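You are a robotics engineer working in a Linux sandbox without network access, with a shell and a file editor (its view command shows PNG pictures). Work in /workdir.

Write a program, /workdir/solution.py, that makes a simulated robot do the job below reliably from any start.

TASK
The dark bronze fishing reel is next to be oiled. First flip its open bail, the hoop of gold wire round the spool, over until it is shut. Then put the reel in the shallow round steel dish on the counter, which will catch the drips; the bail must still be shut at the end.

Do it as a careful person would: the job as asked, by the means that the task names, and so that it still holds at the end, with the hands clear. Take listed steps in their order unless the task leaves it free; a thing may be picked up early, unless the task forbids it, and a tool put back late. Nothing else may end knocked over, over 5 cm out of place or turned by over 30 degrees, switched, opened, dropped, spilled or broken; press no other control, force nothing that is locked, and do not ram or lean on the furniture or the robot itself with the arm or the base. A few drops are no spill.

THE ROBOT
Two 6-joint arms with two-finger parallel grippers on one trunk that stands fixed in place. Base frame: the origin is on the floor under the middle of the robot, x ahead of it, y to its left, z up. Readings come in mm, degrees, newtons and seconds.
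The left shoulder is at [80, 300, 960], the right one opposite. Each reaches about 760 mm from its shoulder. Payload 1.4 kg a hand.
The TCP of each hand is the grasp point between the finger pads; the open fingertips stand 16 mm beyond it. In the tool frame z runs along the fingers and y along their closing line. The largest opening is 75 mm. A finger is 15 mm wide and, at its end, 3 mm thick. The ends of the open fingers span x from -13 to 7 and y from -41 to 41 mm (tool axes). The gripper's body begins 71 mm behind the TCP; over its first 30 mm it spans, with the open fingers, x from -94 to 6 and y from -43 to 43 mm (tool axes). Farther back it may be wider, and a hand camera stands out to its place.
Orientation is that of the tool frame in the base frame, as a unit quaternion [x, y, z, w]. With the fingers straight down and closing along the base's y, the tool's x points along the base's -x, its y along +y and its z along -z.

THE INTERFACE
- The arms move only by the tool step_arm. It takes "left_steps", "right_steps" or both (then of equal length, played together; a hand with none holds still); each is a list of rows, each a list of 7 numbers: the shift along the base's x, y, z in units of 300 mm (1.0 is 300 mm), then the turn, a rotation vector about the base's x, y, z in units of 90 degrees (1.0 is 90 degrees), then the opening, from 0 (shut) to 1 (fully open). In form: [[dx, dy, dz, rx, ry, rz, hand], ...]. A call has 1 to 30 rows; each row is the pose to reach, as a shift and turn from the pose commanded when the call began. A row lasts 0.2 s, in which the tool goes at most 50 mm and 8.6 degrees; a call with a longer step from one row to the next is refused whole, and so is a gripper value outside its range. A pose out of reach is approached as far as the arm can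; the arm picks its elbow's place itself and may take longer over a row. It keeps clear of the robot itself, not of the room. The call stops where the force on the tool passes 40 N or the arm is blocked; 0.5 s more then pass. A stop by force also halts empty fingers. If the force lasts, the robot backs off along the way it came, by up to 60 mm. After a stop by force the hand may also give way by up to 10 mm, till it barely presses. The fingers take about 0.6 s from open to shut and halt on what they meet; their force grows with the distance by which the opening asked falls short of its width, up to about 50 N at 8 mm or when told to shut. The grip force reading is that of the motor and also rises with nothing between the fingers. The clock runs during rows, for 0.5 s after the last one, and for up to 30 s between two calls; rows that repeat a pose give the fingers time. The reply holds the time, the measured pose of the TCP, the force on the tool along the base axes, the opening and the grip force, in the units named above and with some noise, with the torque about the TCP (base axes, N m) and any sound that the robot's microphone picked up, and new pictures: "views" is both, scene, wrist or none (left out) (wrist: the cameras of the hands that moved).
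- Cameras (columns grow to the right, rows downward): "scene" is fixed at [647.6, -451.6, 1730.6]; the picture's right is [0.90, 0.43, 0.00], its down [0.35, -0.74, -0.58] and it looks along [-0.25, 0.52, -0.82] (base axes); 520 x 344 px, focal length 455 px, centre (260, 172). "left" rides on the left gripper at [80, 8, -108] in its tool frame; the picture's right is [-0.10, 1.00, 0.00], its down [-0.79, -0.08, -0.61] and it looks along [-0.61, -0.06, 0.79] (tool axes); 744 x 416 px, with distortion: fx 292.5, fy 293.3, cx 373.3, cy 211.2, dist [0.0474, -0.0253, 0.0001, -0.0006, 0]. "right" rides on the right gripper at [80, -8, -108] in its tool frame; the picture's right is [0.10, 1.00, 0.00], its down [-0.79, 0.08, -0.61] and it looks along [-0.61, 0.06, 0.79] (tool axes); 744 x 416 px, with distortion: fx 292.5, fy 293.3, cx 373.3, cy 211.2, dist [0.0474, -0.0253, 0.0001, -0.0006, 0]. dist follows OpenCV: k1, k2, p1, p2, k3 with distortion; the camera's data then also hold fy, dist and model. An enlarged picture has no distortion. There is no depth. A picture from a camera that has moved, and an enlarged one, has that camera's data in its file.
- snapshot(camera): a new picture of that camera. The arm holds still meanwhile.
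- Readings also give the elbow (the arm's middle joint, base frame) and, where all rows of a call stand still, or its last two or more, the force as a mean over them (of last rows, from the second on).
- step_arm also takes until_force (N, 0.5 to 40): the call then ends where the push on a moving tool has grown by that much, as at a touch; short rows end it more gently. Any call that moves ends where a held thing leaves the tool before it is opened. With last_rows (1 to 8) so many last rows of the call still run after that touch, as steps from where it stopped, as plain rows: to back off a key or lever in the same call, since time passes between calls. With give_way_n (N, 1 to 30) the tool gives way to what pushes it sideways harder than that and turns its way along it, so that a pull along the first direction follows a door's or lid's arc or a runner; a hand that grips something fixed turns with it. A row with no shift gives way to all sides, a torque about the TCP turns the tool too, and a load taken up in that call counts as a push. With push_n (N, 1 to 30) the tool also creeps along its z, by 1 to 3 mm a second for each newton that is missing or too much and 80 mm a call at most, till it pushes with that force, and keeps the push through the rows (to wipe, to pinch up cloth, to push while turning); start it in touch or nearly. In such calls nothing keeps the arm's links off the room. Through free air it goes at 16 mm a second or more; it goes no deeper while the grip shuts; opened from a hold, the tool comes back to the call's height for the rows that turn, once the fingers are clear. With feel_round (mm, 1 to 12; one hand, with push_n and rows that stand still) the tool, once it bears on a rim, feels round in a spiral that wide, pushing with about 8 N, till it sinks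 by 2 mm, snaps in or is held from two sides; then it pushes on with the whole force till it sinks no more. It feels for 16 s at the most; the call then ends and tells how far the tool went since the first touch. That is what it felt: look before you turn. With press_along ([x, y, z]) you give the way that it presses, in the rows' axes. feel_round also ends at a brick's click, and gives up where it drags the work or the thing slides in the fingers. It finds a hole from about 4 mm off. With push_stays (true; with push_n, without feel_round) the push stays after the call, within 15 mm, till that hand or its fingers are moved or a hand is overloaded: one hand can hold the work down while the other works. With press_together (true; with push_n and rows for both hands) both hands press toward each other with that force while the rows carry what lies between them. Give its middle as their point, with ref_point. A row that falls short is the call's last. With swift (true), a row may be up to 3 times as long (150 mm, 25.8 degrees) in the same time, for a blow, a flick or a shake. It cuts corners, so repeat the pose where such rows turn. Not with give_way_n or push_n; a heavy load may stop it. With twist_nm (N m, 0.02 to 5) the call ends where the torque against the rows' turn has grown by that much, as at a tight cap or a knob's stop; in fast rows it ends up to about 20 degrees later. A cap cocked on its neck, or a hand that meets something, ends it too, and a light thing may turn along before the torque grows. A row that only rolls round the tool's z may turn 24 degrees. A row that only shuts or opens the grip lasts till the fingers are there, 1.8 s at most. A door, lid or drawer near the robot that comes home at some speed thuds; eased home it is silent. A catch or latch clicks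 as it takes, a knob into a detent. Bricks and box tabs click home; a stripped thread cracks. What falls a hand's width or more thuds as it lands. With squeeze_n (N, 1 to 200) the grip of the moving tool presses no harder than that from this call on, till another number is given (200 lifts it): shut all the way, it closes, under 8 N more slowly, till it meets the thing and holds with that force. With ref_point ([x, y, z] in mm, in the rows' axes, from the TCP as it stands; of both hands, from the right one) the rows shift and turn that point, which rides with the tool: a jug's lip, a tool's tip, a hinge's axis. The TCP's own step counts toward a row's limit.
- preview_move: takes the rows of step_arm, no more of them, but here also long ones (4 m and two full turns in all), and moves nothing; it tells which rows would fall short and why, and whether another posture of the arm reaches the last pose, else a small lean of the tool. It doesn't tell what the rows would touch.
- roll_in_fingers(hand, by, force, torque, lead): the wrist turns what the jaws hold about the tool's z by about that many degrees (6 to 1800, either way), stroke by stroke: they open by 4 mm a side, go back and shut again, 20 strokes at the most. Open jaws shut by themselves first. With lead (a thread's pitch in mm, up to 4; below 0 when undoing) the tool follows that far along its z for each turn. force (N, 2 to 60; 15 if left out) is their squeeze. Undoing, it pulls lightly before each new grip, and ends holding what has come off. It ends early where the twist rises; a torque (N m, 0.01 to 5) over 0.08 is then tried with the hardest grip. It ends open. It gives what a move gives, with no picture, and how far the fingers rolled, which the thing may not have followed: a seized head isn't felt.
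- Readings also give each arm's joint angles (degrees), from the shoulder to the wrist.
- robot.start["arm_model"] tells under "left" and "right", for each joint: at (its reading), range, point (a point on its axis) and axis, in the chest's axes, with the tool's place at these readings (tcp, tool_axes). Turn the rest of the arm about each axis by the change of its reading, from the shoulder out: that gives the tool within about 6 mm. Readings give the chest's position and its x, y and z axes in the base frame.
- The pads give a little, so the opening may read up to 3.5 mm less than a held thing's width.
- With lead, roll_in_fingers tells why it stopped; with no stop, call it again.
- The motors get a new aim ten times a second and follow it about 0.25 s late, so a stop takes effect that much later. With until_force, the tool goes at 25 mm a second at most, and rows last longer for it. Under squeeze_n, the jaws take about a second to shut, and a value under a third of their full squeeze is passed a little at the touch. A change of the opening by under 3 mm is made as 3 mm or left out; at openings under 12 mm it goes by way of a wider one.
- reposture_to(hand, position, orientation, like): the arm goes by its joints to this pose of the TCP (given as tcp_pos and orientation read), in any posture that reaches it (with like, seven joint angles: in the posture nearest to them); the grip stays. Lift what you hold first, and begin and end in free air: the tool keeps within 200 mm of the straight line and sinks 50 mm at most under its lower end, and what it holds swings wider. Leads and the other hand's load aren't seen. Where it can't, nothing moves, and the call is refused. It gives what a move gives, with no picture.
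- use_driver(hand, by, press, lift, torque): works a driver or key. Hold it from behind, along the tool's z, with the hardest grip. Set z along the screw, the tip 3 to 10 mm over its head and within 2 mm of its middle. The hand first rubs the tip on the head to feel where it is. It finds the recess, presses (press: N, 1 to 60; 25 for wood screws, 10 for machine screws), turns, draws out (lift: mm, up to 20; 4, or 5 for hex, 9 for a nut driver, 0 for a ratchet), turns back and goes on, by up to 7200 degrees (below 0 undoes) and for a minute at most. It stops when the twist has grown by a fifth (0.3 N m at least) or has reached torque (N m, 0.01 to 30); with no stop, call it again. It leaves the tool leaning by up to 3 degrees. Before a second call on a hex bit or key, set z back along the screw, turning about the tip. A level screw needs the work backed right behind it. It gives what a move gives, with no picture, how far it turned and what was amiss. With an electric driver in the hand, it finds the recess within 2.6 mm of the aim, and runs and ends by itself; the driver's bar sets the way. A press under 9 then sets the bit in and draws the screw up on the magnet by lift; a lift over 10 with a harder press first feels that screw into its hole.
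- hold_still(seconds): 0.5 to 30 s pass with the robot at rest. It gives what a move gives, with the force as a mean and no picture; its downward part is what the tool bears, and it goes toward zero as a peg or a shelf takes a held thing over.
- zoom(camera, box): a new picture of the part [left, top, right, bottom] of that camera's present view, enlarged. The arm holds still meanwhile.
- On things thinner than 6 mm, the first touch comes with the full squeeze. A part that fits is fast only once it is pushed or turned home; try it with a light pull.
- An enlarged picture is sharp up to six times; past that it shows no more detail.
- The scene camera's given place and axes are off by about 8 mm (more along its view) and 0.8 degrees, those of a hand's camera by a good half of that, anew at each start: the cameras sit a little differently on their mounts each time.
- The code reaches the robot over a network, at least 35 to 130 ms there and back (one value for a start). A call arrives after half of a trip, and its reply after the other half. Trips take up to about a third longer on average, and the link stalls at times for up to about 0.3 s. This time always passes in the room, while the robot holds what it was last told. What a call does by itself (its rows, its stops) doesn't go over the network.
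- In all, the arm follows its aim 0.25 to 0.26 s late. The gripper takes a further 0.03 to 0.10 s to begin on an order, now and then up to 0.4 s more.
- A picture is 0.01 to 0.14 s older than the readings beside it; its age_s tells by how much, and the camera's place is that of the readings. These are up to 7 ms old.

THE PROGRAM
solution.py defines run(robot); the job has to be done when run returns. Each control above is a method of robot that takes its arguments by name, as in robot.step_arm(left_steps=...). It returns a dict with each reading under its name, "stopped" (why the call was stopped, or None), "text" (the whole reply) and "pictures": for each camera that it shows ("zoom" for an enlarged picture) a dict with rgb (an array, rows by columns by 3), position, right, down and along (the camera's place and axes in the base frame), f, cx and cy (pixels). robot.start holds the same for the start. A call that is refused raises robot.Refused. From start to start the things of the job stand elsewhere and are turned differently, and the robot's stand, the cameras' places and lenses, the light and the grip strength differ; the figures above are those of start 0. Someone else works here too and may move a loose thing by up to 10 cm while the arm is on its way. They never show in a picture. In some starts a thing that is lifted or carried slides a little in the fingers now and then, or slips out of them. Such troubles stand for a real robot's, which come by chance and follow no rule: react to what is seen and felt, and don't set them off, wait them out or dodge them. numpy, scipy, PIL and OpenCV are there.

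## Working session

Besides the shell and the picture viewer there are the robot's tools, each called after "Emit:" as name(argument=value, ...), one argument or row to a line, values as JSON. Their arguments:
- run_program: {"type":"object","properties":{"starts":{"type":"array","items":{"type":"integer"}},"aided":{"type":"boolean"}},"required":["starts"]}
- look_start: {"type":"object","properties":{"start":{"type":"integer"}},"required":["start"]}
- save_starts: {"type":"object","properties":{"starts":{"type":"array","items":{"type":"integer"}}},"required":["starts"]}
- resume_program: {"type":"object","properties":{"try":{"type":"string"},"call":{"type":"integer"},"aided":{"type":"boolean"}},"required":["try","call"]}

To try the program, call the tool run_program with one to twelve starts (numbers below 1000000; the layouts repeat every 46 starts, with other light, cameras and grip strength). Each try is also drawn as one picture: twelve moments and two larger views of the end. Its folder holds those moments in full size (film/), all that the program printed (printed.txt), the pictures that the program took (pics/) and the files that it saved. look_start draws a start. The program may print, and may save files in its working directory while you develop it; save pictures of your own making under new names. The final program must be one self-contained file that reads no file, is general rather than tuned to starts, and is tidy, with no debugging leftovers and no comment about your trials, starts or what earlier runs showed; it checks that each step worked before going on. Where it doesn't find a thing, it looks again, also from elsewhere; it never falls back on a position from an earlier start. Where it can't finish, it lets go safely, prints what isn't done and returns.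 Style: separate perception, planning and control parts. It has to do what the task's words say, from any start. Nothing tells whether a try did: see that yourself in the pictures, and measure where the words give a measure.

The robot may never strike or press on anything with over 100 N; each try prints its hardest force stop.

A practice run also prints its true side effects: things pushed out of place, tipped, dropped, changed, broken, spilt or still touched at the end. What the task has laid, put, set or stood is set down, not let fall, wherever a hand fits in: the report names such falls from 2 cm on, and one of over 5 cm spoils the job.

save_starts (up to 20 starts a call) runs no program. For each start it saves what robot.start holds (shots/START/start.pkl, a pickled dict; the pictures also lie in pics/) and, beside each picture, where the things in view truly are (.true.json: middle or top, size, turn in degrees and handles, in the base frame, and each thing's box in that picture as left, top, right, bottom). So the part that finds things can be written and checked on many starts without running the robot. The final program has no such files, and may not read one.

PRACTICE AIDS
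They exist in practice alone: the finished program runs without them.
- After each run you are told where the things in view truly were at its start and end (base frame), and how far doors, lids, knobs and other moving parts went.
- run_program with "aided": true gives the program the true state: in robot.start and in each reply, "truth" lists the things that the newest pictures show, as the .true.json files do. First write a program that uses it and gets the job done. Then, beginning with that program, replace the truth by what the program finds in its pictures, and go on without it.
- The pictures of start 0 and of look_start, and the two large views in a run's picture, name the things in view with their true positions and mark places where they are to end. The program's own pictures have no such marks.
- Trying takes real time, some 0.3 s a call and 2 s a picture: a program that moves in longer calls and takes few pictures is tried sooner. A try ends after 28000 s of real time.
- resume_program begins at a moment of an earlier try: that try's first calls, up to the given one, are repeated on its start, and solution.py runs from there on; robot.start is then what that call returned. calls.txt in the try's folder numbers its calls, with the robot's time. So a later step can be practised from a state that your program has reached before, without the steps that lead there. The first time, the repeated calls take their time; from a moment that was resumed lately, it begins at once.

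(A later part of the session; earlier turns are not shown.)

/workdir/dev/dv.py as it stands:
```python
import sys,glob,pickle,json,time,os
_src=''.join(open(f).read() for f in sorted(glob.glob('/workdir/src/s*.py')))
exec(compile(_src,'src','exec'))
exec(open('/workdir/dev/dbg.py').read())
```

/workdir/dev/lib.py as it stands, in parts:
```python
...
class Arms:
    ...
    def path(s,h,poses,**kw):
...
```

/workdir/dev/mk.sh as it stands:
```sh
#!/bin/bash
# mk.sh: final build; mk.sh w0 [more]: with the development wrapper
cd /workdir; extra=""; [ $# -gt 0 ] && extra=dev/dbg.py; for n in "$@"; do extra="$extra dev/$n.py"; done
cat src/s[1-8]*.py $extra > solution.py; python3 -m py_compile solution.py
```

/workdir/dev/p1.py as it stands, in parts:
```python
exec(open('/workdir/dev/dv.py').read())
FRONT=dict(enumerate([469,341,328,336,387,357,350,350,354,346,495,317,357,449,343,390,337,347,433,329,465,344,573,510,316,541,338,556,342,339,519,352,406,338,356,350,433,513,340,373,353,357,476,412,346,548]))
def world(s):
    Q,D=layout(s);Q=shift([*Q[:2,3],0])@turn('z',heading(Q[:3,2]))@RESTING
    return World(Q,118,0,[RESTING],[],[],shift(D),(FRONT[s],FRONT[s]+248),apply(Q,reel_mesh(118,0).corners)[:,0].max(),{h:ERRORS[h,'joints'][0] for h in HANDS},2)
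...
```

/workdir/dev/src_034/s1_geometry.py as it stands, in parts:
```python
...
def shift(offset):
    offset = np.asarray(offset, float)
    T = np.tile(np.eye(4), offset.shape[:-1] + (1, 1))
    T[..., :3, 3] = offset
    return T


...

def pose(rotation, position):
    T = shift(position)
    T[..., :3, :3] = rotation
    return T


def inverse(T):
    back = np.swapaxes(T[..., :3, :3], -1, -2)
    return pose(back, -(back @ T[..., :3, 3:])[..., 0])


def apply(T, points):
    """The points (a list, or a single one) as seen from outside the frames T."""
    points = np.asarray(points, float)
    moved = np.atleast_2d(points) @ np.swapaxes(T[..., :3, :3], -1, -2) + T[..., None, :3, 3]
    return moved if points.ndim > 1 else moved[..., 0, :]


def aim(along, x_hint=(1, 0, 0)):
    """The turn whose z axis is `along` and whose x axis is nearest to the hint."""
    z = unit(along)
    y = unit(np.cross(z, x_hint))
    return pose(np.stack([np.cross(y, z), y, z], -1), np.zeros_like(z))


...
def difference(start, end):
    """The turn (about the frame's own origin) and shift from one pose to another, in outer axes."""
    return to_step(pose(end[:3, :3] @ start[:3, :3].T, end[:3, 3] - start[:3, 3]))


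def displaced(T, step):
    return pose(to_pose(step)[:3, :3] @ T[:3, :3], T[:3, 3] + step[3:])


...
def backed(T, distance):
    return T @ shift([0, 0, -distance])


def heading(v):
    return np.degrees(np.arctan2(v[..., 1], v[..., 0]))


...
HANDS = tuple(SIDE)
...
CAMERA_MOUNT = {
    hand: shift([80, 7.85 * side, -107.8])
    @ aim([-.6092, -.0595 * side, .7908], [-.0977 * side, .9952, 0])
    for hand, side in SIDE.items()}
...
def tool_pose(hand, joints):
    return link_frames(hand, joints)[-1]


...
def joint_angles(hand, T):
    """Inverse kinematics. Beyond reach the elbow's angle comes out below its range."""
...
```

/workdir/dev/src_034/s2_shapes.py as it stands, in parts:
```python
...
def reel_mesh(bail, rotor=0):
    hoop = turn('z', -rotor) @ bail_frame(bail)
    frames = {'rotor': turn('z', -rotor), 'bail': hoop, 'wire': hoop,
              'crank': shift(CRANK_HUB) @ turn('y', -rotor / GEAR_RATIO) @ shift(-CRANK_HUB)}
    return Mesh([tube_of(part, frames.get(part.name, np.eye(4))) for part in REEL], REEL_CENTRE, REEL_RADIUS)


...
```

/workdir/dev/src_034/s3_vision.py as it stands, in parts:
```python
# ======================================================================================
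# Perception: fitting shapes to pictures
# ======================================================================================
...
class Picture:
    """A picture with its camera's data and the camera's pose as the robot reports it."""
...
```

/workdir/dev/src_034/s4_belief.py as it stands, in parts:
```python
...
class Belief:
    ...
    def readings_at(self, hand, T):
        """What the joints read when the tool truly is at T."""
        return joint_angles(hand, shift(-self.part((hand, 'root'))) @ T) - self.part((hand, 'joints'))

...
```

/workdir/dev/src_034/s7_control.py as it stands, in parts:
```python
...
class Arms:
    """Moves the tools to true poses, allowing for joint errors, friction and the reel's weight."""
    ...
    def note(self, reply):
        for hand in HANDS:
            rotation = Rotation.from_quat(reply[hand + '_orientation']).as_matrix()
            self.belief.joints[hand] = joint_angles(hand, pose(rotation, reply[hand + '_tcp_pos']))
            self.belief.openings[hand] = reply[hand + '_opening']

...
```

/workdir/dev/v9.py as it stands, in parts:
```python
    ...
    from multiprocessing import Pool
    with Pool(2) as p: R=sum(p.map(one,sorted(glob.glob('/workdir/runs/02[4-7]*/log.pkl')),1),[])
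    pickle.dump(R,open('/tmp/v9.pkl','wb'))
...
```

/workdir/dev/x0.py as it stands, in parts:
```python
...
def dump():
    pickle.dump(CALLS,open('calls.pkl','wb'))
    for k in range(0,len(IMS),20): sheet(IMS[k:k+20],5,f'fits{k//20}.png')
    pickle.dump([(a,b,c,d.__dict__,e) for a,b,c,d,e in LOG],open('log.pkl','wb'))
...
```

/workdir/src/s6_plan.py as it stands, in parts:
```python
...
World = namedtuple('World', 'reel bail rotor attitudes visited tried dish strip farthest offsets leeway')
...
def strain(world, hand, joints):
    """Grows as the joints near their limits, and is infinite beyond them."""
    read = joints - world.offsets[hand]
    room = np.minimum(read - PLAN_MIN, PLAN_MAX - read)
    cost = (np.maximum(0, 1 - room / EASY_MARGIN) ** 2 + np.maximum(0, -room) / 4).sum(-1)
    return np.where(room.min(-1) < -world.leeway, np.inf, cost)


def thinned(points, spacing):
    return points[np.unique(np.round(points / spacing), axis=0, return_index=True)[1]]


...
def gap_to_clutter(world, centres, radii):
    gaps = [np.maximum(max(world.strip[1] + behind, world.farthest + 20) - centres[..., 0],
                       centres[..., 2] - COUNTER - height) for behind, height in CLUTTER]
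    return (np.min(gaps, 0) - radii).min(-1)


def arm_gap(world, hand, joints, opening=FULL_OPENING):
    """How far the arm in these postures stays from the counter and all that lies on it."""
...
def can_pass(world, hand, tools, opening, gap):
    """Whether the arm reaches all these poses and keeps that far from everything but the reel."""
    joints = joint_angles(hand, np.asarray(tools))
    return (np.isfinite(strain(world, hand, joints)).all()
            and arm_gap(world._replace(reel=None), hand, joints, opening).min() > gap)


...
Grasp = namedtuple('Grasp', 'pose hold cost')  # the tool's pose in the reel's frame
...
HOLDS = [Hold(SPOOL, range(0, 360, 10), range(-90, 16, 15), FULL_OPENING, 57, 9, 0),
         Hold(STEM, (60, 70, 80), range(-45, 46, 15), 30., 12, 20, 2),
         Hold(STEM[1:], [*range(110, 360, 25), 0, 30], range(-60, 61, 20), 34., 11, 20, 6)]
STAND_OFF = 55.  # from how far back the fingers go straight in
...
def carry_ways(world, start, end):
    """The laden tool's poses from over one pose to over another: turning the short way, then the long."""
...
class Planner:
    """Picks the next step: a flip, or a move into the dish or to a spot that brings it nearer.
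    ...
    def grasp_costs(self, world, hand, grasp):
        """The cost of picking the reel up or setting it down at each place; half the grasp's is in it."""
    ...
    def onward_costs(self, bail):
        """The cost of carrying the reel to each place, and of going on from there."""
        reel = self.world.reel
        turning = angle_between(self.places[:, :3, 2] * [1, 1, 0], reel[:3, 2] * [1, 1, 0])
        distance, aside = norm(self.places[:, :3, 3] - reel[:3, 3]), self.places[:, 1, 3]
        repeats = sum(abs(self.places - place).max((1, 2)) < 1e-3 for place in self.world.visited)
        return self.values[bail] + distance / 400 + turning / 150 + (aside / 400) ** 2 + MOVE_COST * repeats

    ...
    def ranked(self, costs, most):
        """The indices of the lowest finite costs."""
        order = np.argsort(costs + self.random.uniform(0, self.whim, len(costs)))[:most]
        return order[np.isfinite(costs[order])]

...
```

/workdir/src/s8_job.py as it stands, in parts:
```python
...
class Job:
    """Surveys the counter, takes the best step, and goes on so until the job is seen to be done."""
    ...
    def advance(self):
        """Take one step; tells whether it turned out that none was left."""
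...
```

```bash
cd /workdir; export OMP_NUM_THREADS=1; cat > dev/rp.py <<'E'
# replay a plain try's own pictures through the program, with an idealised arm
exec(open('/workdir/dev/dv.py').read())
d='/workdir/runs/'+sys.argv[1]+'/pics/'
def load(f):
    j=json.load(open(f));j['rgb']=np.ascontiguousarray(cv2.imread(f[:-4]+'png')[:,:,::-1]);return j
files=[f for f in sorted(glob.glob(d+'*.json')) if '.true' not in f]
class Out(Exception): pass
class Fake:
    Refused=KeyError;n=0;t=0
    def __init__(s):
        P={os.path.basename(f)[4:-5]:load(f) for f in files[:3]};s.q=files[3:]
        s.T={h:Picture(h,P[h]).reported@inverse(CAMERA_MOUNT[h]) for h in HANDS};s.o={h:75. for h in HANDS};s.start={**s.reply(),'pictures':P}
    def reply(s):
        r={'stopped':None,'text':''}
        for h in HANDS: r.update({h+'_tcp_pos':s.T[h][:3,3],h+'_orientation':Rotation.from_matrix(s.T[h][:3,:3]).as_quat(),h+'_opening':s.o[h]})
        return r
    def step_arm(s,**k): return s.reply()
    def hold_still(s,seconds):
        for f in s.q[:1]:
            j=load(f)
            for h in HANDS:
                T=shift(j['position'])@aim(j['along'],j['right'])
                if os.path.basename(f)[4:-5]==h: s.T[h]=T@inverse(CAMERA_MOUNT[h])
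        return s.reply()
    def take(s,camera,key):
        if not s.q: raise Out
        f=s.q.pop(0);j=load(f);print('   pic',os.path.basename(f),'for',camera,key)
        if camera in HANDS:
            s.T[camera]=Picture(camera,j).reported@inverse(CAMERA_MOUNT[camera]);job.arms.note(s.reply())
        return {'pictures':{key:j}}
    def snapshot(s,camera): return s.take(camera,camera)
    def zoom(s,camera,box): return s.take(camera,'zoom')
R=Fake();job=Job(R)
def follow(self,hand,way,pace,bearing=None):
    R.T[hand]=tool_pose(hand,self.belief.readings_at(hand,np.asarray(way)[-1]));self.note(R.reply())
def set_grip(self,hand,opening,squeeze=0):
    self.grips[hand]=opening;R.o[hand]=job.want if opening==0 and job.engaged else opening;self.note(R.reply())
Arms.follow=follow;Arms.set_grip=set_grip;job.want=0
_p=Job.pick_up
def pick(s,h,g): print('pick',h,g.hold.width,g.pose[:3,3]);s.want=g.hold.width;_p(s,h,g)
Job.pick_up=pick
_c=Planner.carry_in_hand
def cih(s,h,t,g):
    c=_c(s,h,t,g);print('carry',h,joint_angles(h,t)-s.world.offsets[h],c and (c.into_dish,c.target[:3,3],heading(c.target[:3,2])))
    pickle.dump((tuple(s.world),h,t,g.pose,HOLDS.index(next(x for x in HOLDS if x.width==g.hold.width)) if 0 else [x.width for x in HOLDS].index(g.hold.width),g.cost),open('/tmp/cih.pkl','wb'));return c
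Planner.carry_in_hand=cih
try:
    while not job.advance(): pass
except (Out,Setback) as e: print('end',repr(e))
E
python3 dev/rp.py 042_start367
```

```text
   pic 009_scene.json for scene scene
   pic 010_zoom.json for scene zoom
   pic 012_scene.json for scene scene
   pic 013_zoom.json for scene zoom
   pic 014_scene.json for scene scene
   pic 019_right.json for right right
   pic 020_zoom.json for right zoom
   pic 024_right.json for right right
   pic 025_zoom.json for right zoom
   pic 044_zoom.json for scene zoom
   pic 045_zoom.json for scene zoom
   pic 050_left.json for left left
   pic 051_zoom.json for left zoom
   pic 055_left.json for left left
   pic 056_zoom.json for left zoom
pick left 57 [-4.9 -1.8 42.9]
   pic 060_zoom.json for left zoom
   pic 072_zoom.json for left zoom
carry left [-27.8  34.7  77.8   7.6 -39.2  25.2] (np.True_, array([697.6, -72.8, 961. ]), np.float64(-157.17782788684042))
   pic 076_zoom.json for left zoom
   pic 077_zoom.json for scene zoom
   pic 079_zoom.json for left zoom
carry left [-35.9  62.4  31.6  20.6  -2.4  43.9] None
end Setback('no place was found to which the reel can be carried')
```

```bash
cd /workdir; export OMP_NUM_THREADS=1; cat > /tmp/g1.py <<'E'
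exec(open('/workdir/dev/dv.py').read())
w,h,t,gp,k,gc=pickle.load(open('/tmp/cih.pkl','rb'));w=World(*w);g=Grasp(gp,HOLDS[k],gc);P=Planner(w,0)
print('strip',w.strip,'farthest',w.farthest,'dish',w.dish[:3,3],'reel',w.reel[:3,3],'tool',t[:3,3],'leeway',w.leeway)
slide=difference(g.pose,inverse(w.reel)@t);print('slide',slide)
for share in (1,0):
    gg=g._replace(pose=displaced(g.pose,share*slide));ends=P.places@gg.pose
    costs=P.grasp_costs(w,h,gg)+P.onward_costs(0);print(share,np.isfinite(costs).sum(),np.isfinite(costs[P.in_dish]).sum())
    for i in P.ranked(costs,5):
        print(i,P.in_dish[i],round(costs[i],1),'ends ok',can_pass(w,h,[backed(ends[i],b) for b in (0,25,STAND_OFF)],75.,2))
        pts=apply(inverse(t)@w.reel,thinned(reel_mesh(w.bail,w.rotor).points,5));print('   clutter gap now',gap_to_clutter(w,apply(t,pts),0))
        for way in carry_ways(w,t,ends[i]):
            J=joint_angles(h,way);print('   way',len(way),'strain',strain(w,h,J).max(),'gap',arm_gap(w._replace(reel=None),h,J,75.).min(),'j3',(J-w.offsets[h])[:,2].min(),'dz',way[0,2,3]-t[2,3])
E
python3 /tmp/g1.py; grep -n "JOINT_M" src/s1*.py
```

```text
strip (np.float64(538.9101590348741), np.float64(786.9101590348741)) farthest 723.3560492988306 dish [709.  -83.1 900.3] reel [692.  -72.8 976.5] tool [ 664.4  -85.7 1010.4] leeway 5
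slide [ 0.7 -1.4 -2.4 -0.6 -0.2  2.3]
1 183 2
20 True 4.2 ends ok True
   clutter gap now 97.97034528440633
   way 4 strain inf gap 69.9266326479579 j3 -2.079913979546264 dz 20.18583869864881
   way 59 strain inf gap 4.883901929788749 j3 -2.079913979546264 dz 20.18583869864881
19 True 6.1 ends ok True
   clutter gap now 97.97034528440633
   way 5 strain inf gap 69.9266326479579 j3 -2.079913979546264 dz 20.18583869864881
   way 58 strain inf gap 7.755909038853929 j3 -2.079913979546264 dz 20.18583869864881
197 False 8.5 ends ok True
   clutter gap now 97.97034528440633
   way 10 strain inf gap 69.9266326479579 j3 -2.079913979546264 dz 20.18583869864881
   way 54 strain inf gap 9.833101860594411 j3 -2.079913979546264 dz 20.18583869864881
196 False 8.6 ends ok True
   clutter gap now 97.97034528440633
   way 10 strain inf gap 69.9266326479579 j3 -2.079913979546264 dz 20.18583869864881
   way 57 strain inf gap 11.767385736108736 j3 -2.079913979546264 dz 20.18583869864881
371 False 8.9 ends ok True
   clutter gap now 97.97034528440633
   way 10 strain inf gap 69.9266326479579 j3 -2.079913979546264 dz 20.18583869864881
   way 57 strain inf gap 9.282483240500824 j3 -2.079913979546264 dz 20.18583869864881
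0 182 2
20 True 4.1 ends ok True
   clutter gap now 97.97034528440633
   way 3 strain inf gap 69.83848348190497 j3 -2.079913979546264 dz 20.18583869864881
   way 60 strain inf gap 3.5314241767771364 j3 -2.079913979546264 dz 20.18583869864881
19 True 4.4 ends ok True
   clutter gap now 97.97034528440633
   way 5 strain inf gap 69.8384834819052 j3 -2.079913979546264 dz 20.18583869864881
   way 58 strain inf gap 7.418408899108954 j3 -2.079913979546264 dz 20.18583869864881
197 False 8.5 ends ok True
   clutter gap now 97.97034528440633
   way 10 strain inf gap 69.9266326479579 j3 -2.079913979546264 dz 20.18583869864881
   way 54 strain inf gap 10.024501084310373 j3 -2.079913979546264 dz 20.18583869864881
196 False 8.6 ends ok True
   clutter gap now 97.97034528440633
   way 10 strain inf gap 69.9266326479579 j3 -2.079913979546264 dz 20.18583869864881
   way 56 strain inf gap 12.111435274012706 j3 -2.079913979546264 dz 20.18583869864881
371 False 9.0 ends ok True
   clutter gap now 97.97034528440633
   way 10 strain inf gap 69.9266326479579 j3 -2.079913979546264 dz 20.18583869864881
   way 56 strain inf gap 9.550582613993356 j3 -2.079913979546264 dz 20.18583869864881
122:JOINT_MIN = np.array([-148., -88, 2, -88, -88, -118])
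123:JOINT_MAX = np.array([148., 118, 175, 88, 88, 118])
```

```bash
cd /workdir; export OMP_NUM_THREADS=1; sed -n 112,175p src/s1_geometry.py; cat > /tmp/g2.py <<'E'
exec(open('/workdir/dev/dv.py').read())
import re
rows=[]
for d in sorted(glob.glob('runs/0[234][0-9]_start*')):
    if int(d[5:8])<29 or not os.path.exists(d+'/notes.txt'): continue
    N=open(d+'/notes.txt').read().split('\n');C=None
    for k,n in enumerate(N):
        if ' pick_up ' in n: tag=n.split()[3]
        if ' set_down ' not in n: continue
        C=C or pickle.load(open(d+'/calls.pkl','rb'));h={'l':'left','r':'right'}[tag[1]];c=int(n.split()[0][1:])
        v=[float(x) for x in re.findall(r'-?\d+\.\d*',n.split('set_down')[1])]
        o=next(C[i][2] for i in range(c,0,-1) if h+'_tcp_pos' in C[i][2]);q=joint_angles(h,pose(Rotation.from_quat(o[h+'_orientation']).as_matrix(),o[h+'_tcp_pos']))
        rows.append((-v[-1],d[5:],tag,v[2],q[2],q[4],np.round(v[3:8],1)))
rows.sort(key=lambda r:r[0]);print(len(rows),np.percentile([r[0] for r in rows],[5,25,50,75,95]))
for r in rows[:14]: print('%.1f %s %s z%.0f j3 %.0f j5 %.0f'%r[:6],r[6])
print('low j3');
for r in sorted(rows,key=lambda r:r[4])[:12]: print('%.1f %s %s z%.0f j3 %.0f j5 %.0f'%r[:6],r[6])
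E
python3 /tmp/g2.py
```

```text
def angle_between(a, b):
    return np.degrees(np.arccos(np.clip((unit(a) * unit(b)).sum(-1), -1, 1)))


SIDE = {'left': 1, 'right': -1}
HANDS = tuple(SIDE)
ARM_ROOT = {hand: np.array([60., 300 * side, 960]) for hand, side in SIDE.items()}
SHOULDER_OFFSET, UPPER_ARM, WRIST_LINK = 20., 264., 74.
FOREARM = np.array([-60., 0, 245])
WRIST_TO_TCP = np.array([44., 0, 166.3])
JOINT_MIN = np.array([-148., -88, 2, -88, -88, -118])
JOINT_MAX = np.array([148., 118, 175, 88, 88, 118])
DROOP = np.array([2.9, 2.9, 2.9, 22.5, 22.5, 22.5]) / 1000  # degrees for each mm of the reel's lever
FULL_OPENING = 75.
CAMERA_MOUNT = {
    hand: shift([80, 7.85 * side, -107.8])
    @ aim([-.6092, -.0595 * side, .7908], [-.0977 * side, .9952, 0])
    for hand, side in SIDE.items()}


def link_frames(hand, joints):
    """Frames at the shoulder, the elbow, the forearm's end, the wrist and the TCP."""
    q = np.moveaxis(np.asarray(joints, float), -1, 0)
    shoulder = shift(ARM_ROOT[hand]) @ turn('z', q[0]) @ shift([SHOULDER_OFFSET, 0, 0])
    elbow = shoulder @ turn('y', q[1]) @ shift([0, 0, UPPER_ARM])
    forearm = elbow @ turn('y', q[2]) @ shift(FOREARM)
    wrist = forearm @ turn('y', q[3]) @ shift([0, 0, WRIST_LINK])
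    tcp = wrist @ turn('x', q[4]) @ turn('z', q[5]) @ shift(WRIST_TO_TCP)
    return shoulder, elbow, forearm, wrist, tcp


def tool_pose(hand, joints):
    return link_frames(hand, joints)[-1]


def levers(hand, joints, point):
    """How far a point of the tool rises for each radian that a joint turns."""
    heights = apply(tool_pose(hand, joints[..., None, :] + np.eye(7, 6, -1) * .1), point)[..., 2]
    return (heights[..., 1:] - heights[..., :1]) / np.radians(.1)


def sag(hand, joints, point):
    """By how many degrees the tool pitches down under the reel's weight, borne at that point."""
    frames = link_frames(hand, joints)[:3]
    reaches = [((point - frame[..., :3, 3]) * frames[0][..., :3, 0]).sum(-1) for frame in frames]
    return np.tensordot(DROOP[1:4], reaches, 1)


def joint_angles(hand, T):
    """Inverse kinematics. Beyond reach the elbow's angle comes out below its range."""
    wrist = T[..., :3, 3] - T[..., :3, :3] @ WRIST_TO_TCP - ARM_ROOT[hand]
    yaw = heading(wrist)
    M = turn('z', -yaw) @ T
    pitch = np.arctan2(M[..., 0, 2], M[..., 2, 2]) % (2 * np.pi)
    out = norm(wrist[..., :2]) - SHOULDER_OFFSET - WRIST_LINK * np.sin(pitch)
    up = wrist[..., 2] - WRIST_LINK * np.cos(pitch)
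    forearm = norm(FOREARM)
    cosine = (out ** 2 + up ** 2 - UPPER_ARM ** 2 - forearm ** 2) / (2 * UPPER_ARM * forearm)
    bend = np.where(cosine < 1, np.arccos(np.clip(cosine, -1, 1)), -.3)
    lift = np.arctan2(out, up) - np.arctan2(forearm * np.sin(bend), UPPER_ARM + forearm * np.cos(bend))
    elbow = bend + np.arctan2(-FOREARM[0], FOREARM[2])
    swing = np.arcsin(np.clip(-M[..., 1, 2], -1, 1))
    roll = np.arctan2(M[..., 1, 0], M[..., 1, 1])
    return np.degrees(np.stack([np.radians(yaw), lift, elbow, pitch - lift - elbow, swing, roll], -1))
91 [30.  31.9 33.3 35.5 37.7]
22.2 029_start194 Ll(67,21) z961 j3 39 j5 -42 [-1.1 -1.  -0.1 -0.5 -0.4]
28.7 030_start308 Sl(-97,25) z957 j3 120 j5 30 [-0.3 -1.  -0.6  1.5 -1.1]
29.0 043_start367 Lr(-64,18) z961 j3 70 j5 -13 [ 0.5 -1.   1.   2.1  2.2]
29.4 029_start228 Tl(179,17) z957 j3 93 j5 64 [-0.6 -1.5  0.1  0.6 -0.5]
29.9 031_start303 Lr(-59,34) z961 j3 83 j5 -2 [ 0.  -1.7  0.9  0.5  0.8]
30.2 033_start337 Lr(-78,30) z961 j3 113 j5 -10 [ 0.2 -0.2  0.4  1.   0.9]
30.4 032_start328 Lr(55,31) z961 j3 122 j5 -40 [-0.3 -0.6  0.8  3.9  0.2]
30.6 033_start339 Ll(67,21) z961 j3 49 j5 -42 [-0.8  0.3  1.5  1.   2. ]
30.7 032_start325 Lr(-64,40) z961 j3 105 j5 -39 [ 0.4 -0.4  0.3  2.3  0.8]
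30.7 037_start392 Ll(67,21) z961 j3 57 j5 18 [-0.3 -0.4  0.   1.8  0.9]
30.8 040_start346 Ll(67,21) z961 j3 57 j5 18 [-0.7 -0.5  0.3  1.8  1. ]
31.1 043_start376 Lr(0,50) z961 j3 86 j5 -32 [ 0.4 -0.5 -0.1  2.4  0.9]
31.2 031_start316 Lr(-21,46) z961 j3 98 j5 16 [ 0.3 -0.9 -0.4  1.4 -2.6]
31.3 031_start318 Lr(61,15) z961 j3 64 j5 -52 [ 0.  -0.3  0.5  1.5  1.2]
low j3
22.2 029_start194 Ll(67,21) z961 j3 39 j5 -42 [-1.1 -1.  -0.1 -0.5 -0.4]
33.3 033_start332 Ll(67,21) z961 j3 39 j5 -40 [-0.3 -0.4  0.4  0.8  1.4]
36.3 029_start194 Ll(67,21) z961 j3 41 j5 -41 [-0.1  0.3  0.8  1.7  2.1]
36.6 030_start307 Ll(61,15) z961 j3 45 j5 -52 [ 0.3 -0.3  0.6  2.7  1.4]
36.5 029_start215 Ll(61,15) z961 j3 46 j5 -52 [ 0.3 -0.1  0.6  2.1  1.8]
31.4 032_start326 Ll(55,31) z961 j3 46 j5 -26 [-0.2 -0.6 -0.1  1.8 -0.9]
32.3 031_start307 Ll(61,15) z961 j3 47 j5 -51 [-0.  -0.4  0.8  1.7  0.9]
36.9 029_start204 Ll(-64,18) z961 j3 48 j5 -5 [ 0.2 -0.2 -0.2  2.  -0.8]
33.0 033_start342 Ll(-64,18) z961 j3 48 j5 -5 [-0.4 -0.8 -0.7  1.   0.2]
30.6 033_start339 Ll(67,21) z961 j3 49 j5 -42 [-0.8  0.3  1.5  1.   2. ]
35.8 031_start313 Tl(-164,15) z957 j3 49 j5 62 [ 1.7  0.3 -0.4 -1.5  0.1]
32.5 031_start312 Ll(61,37) z961 j3 50 j5 -14 [-0.5 -0.5  0.4  4.  -1.1]
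```

```bash
cd /workdir; dev/mk.sh; md5sum solution.py dev/final_041.py
```

```text
6187020be3d57f4ec121b7a16c212187  solution.py
6187020be3d57f4ec121b7a16c212187  dev/final_041.py
```

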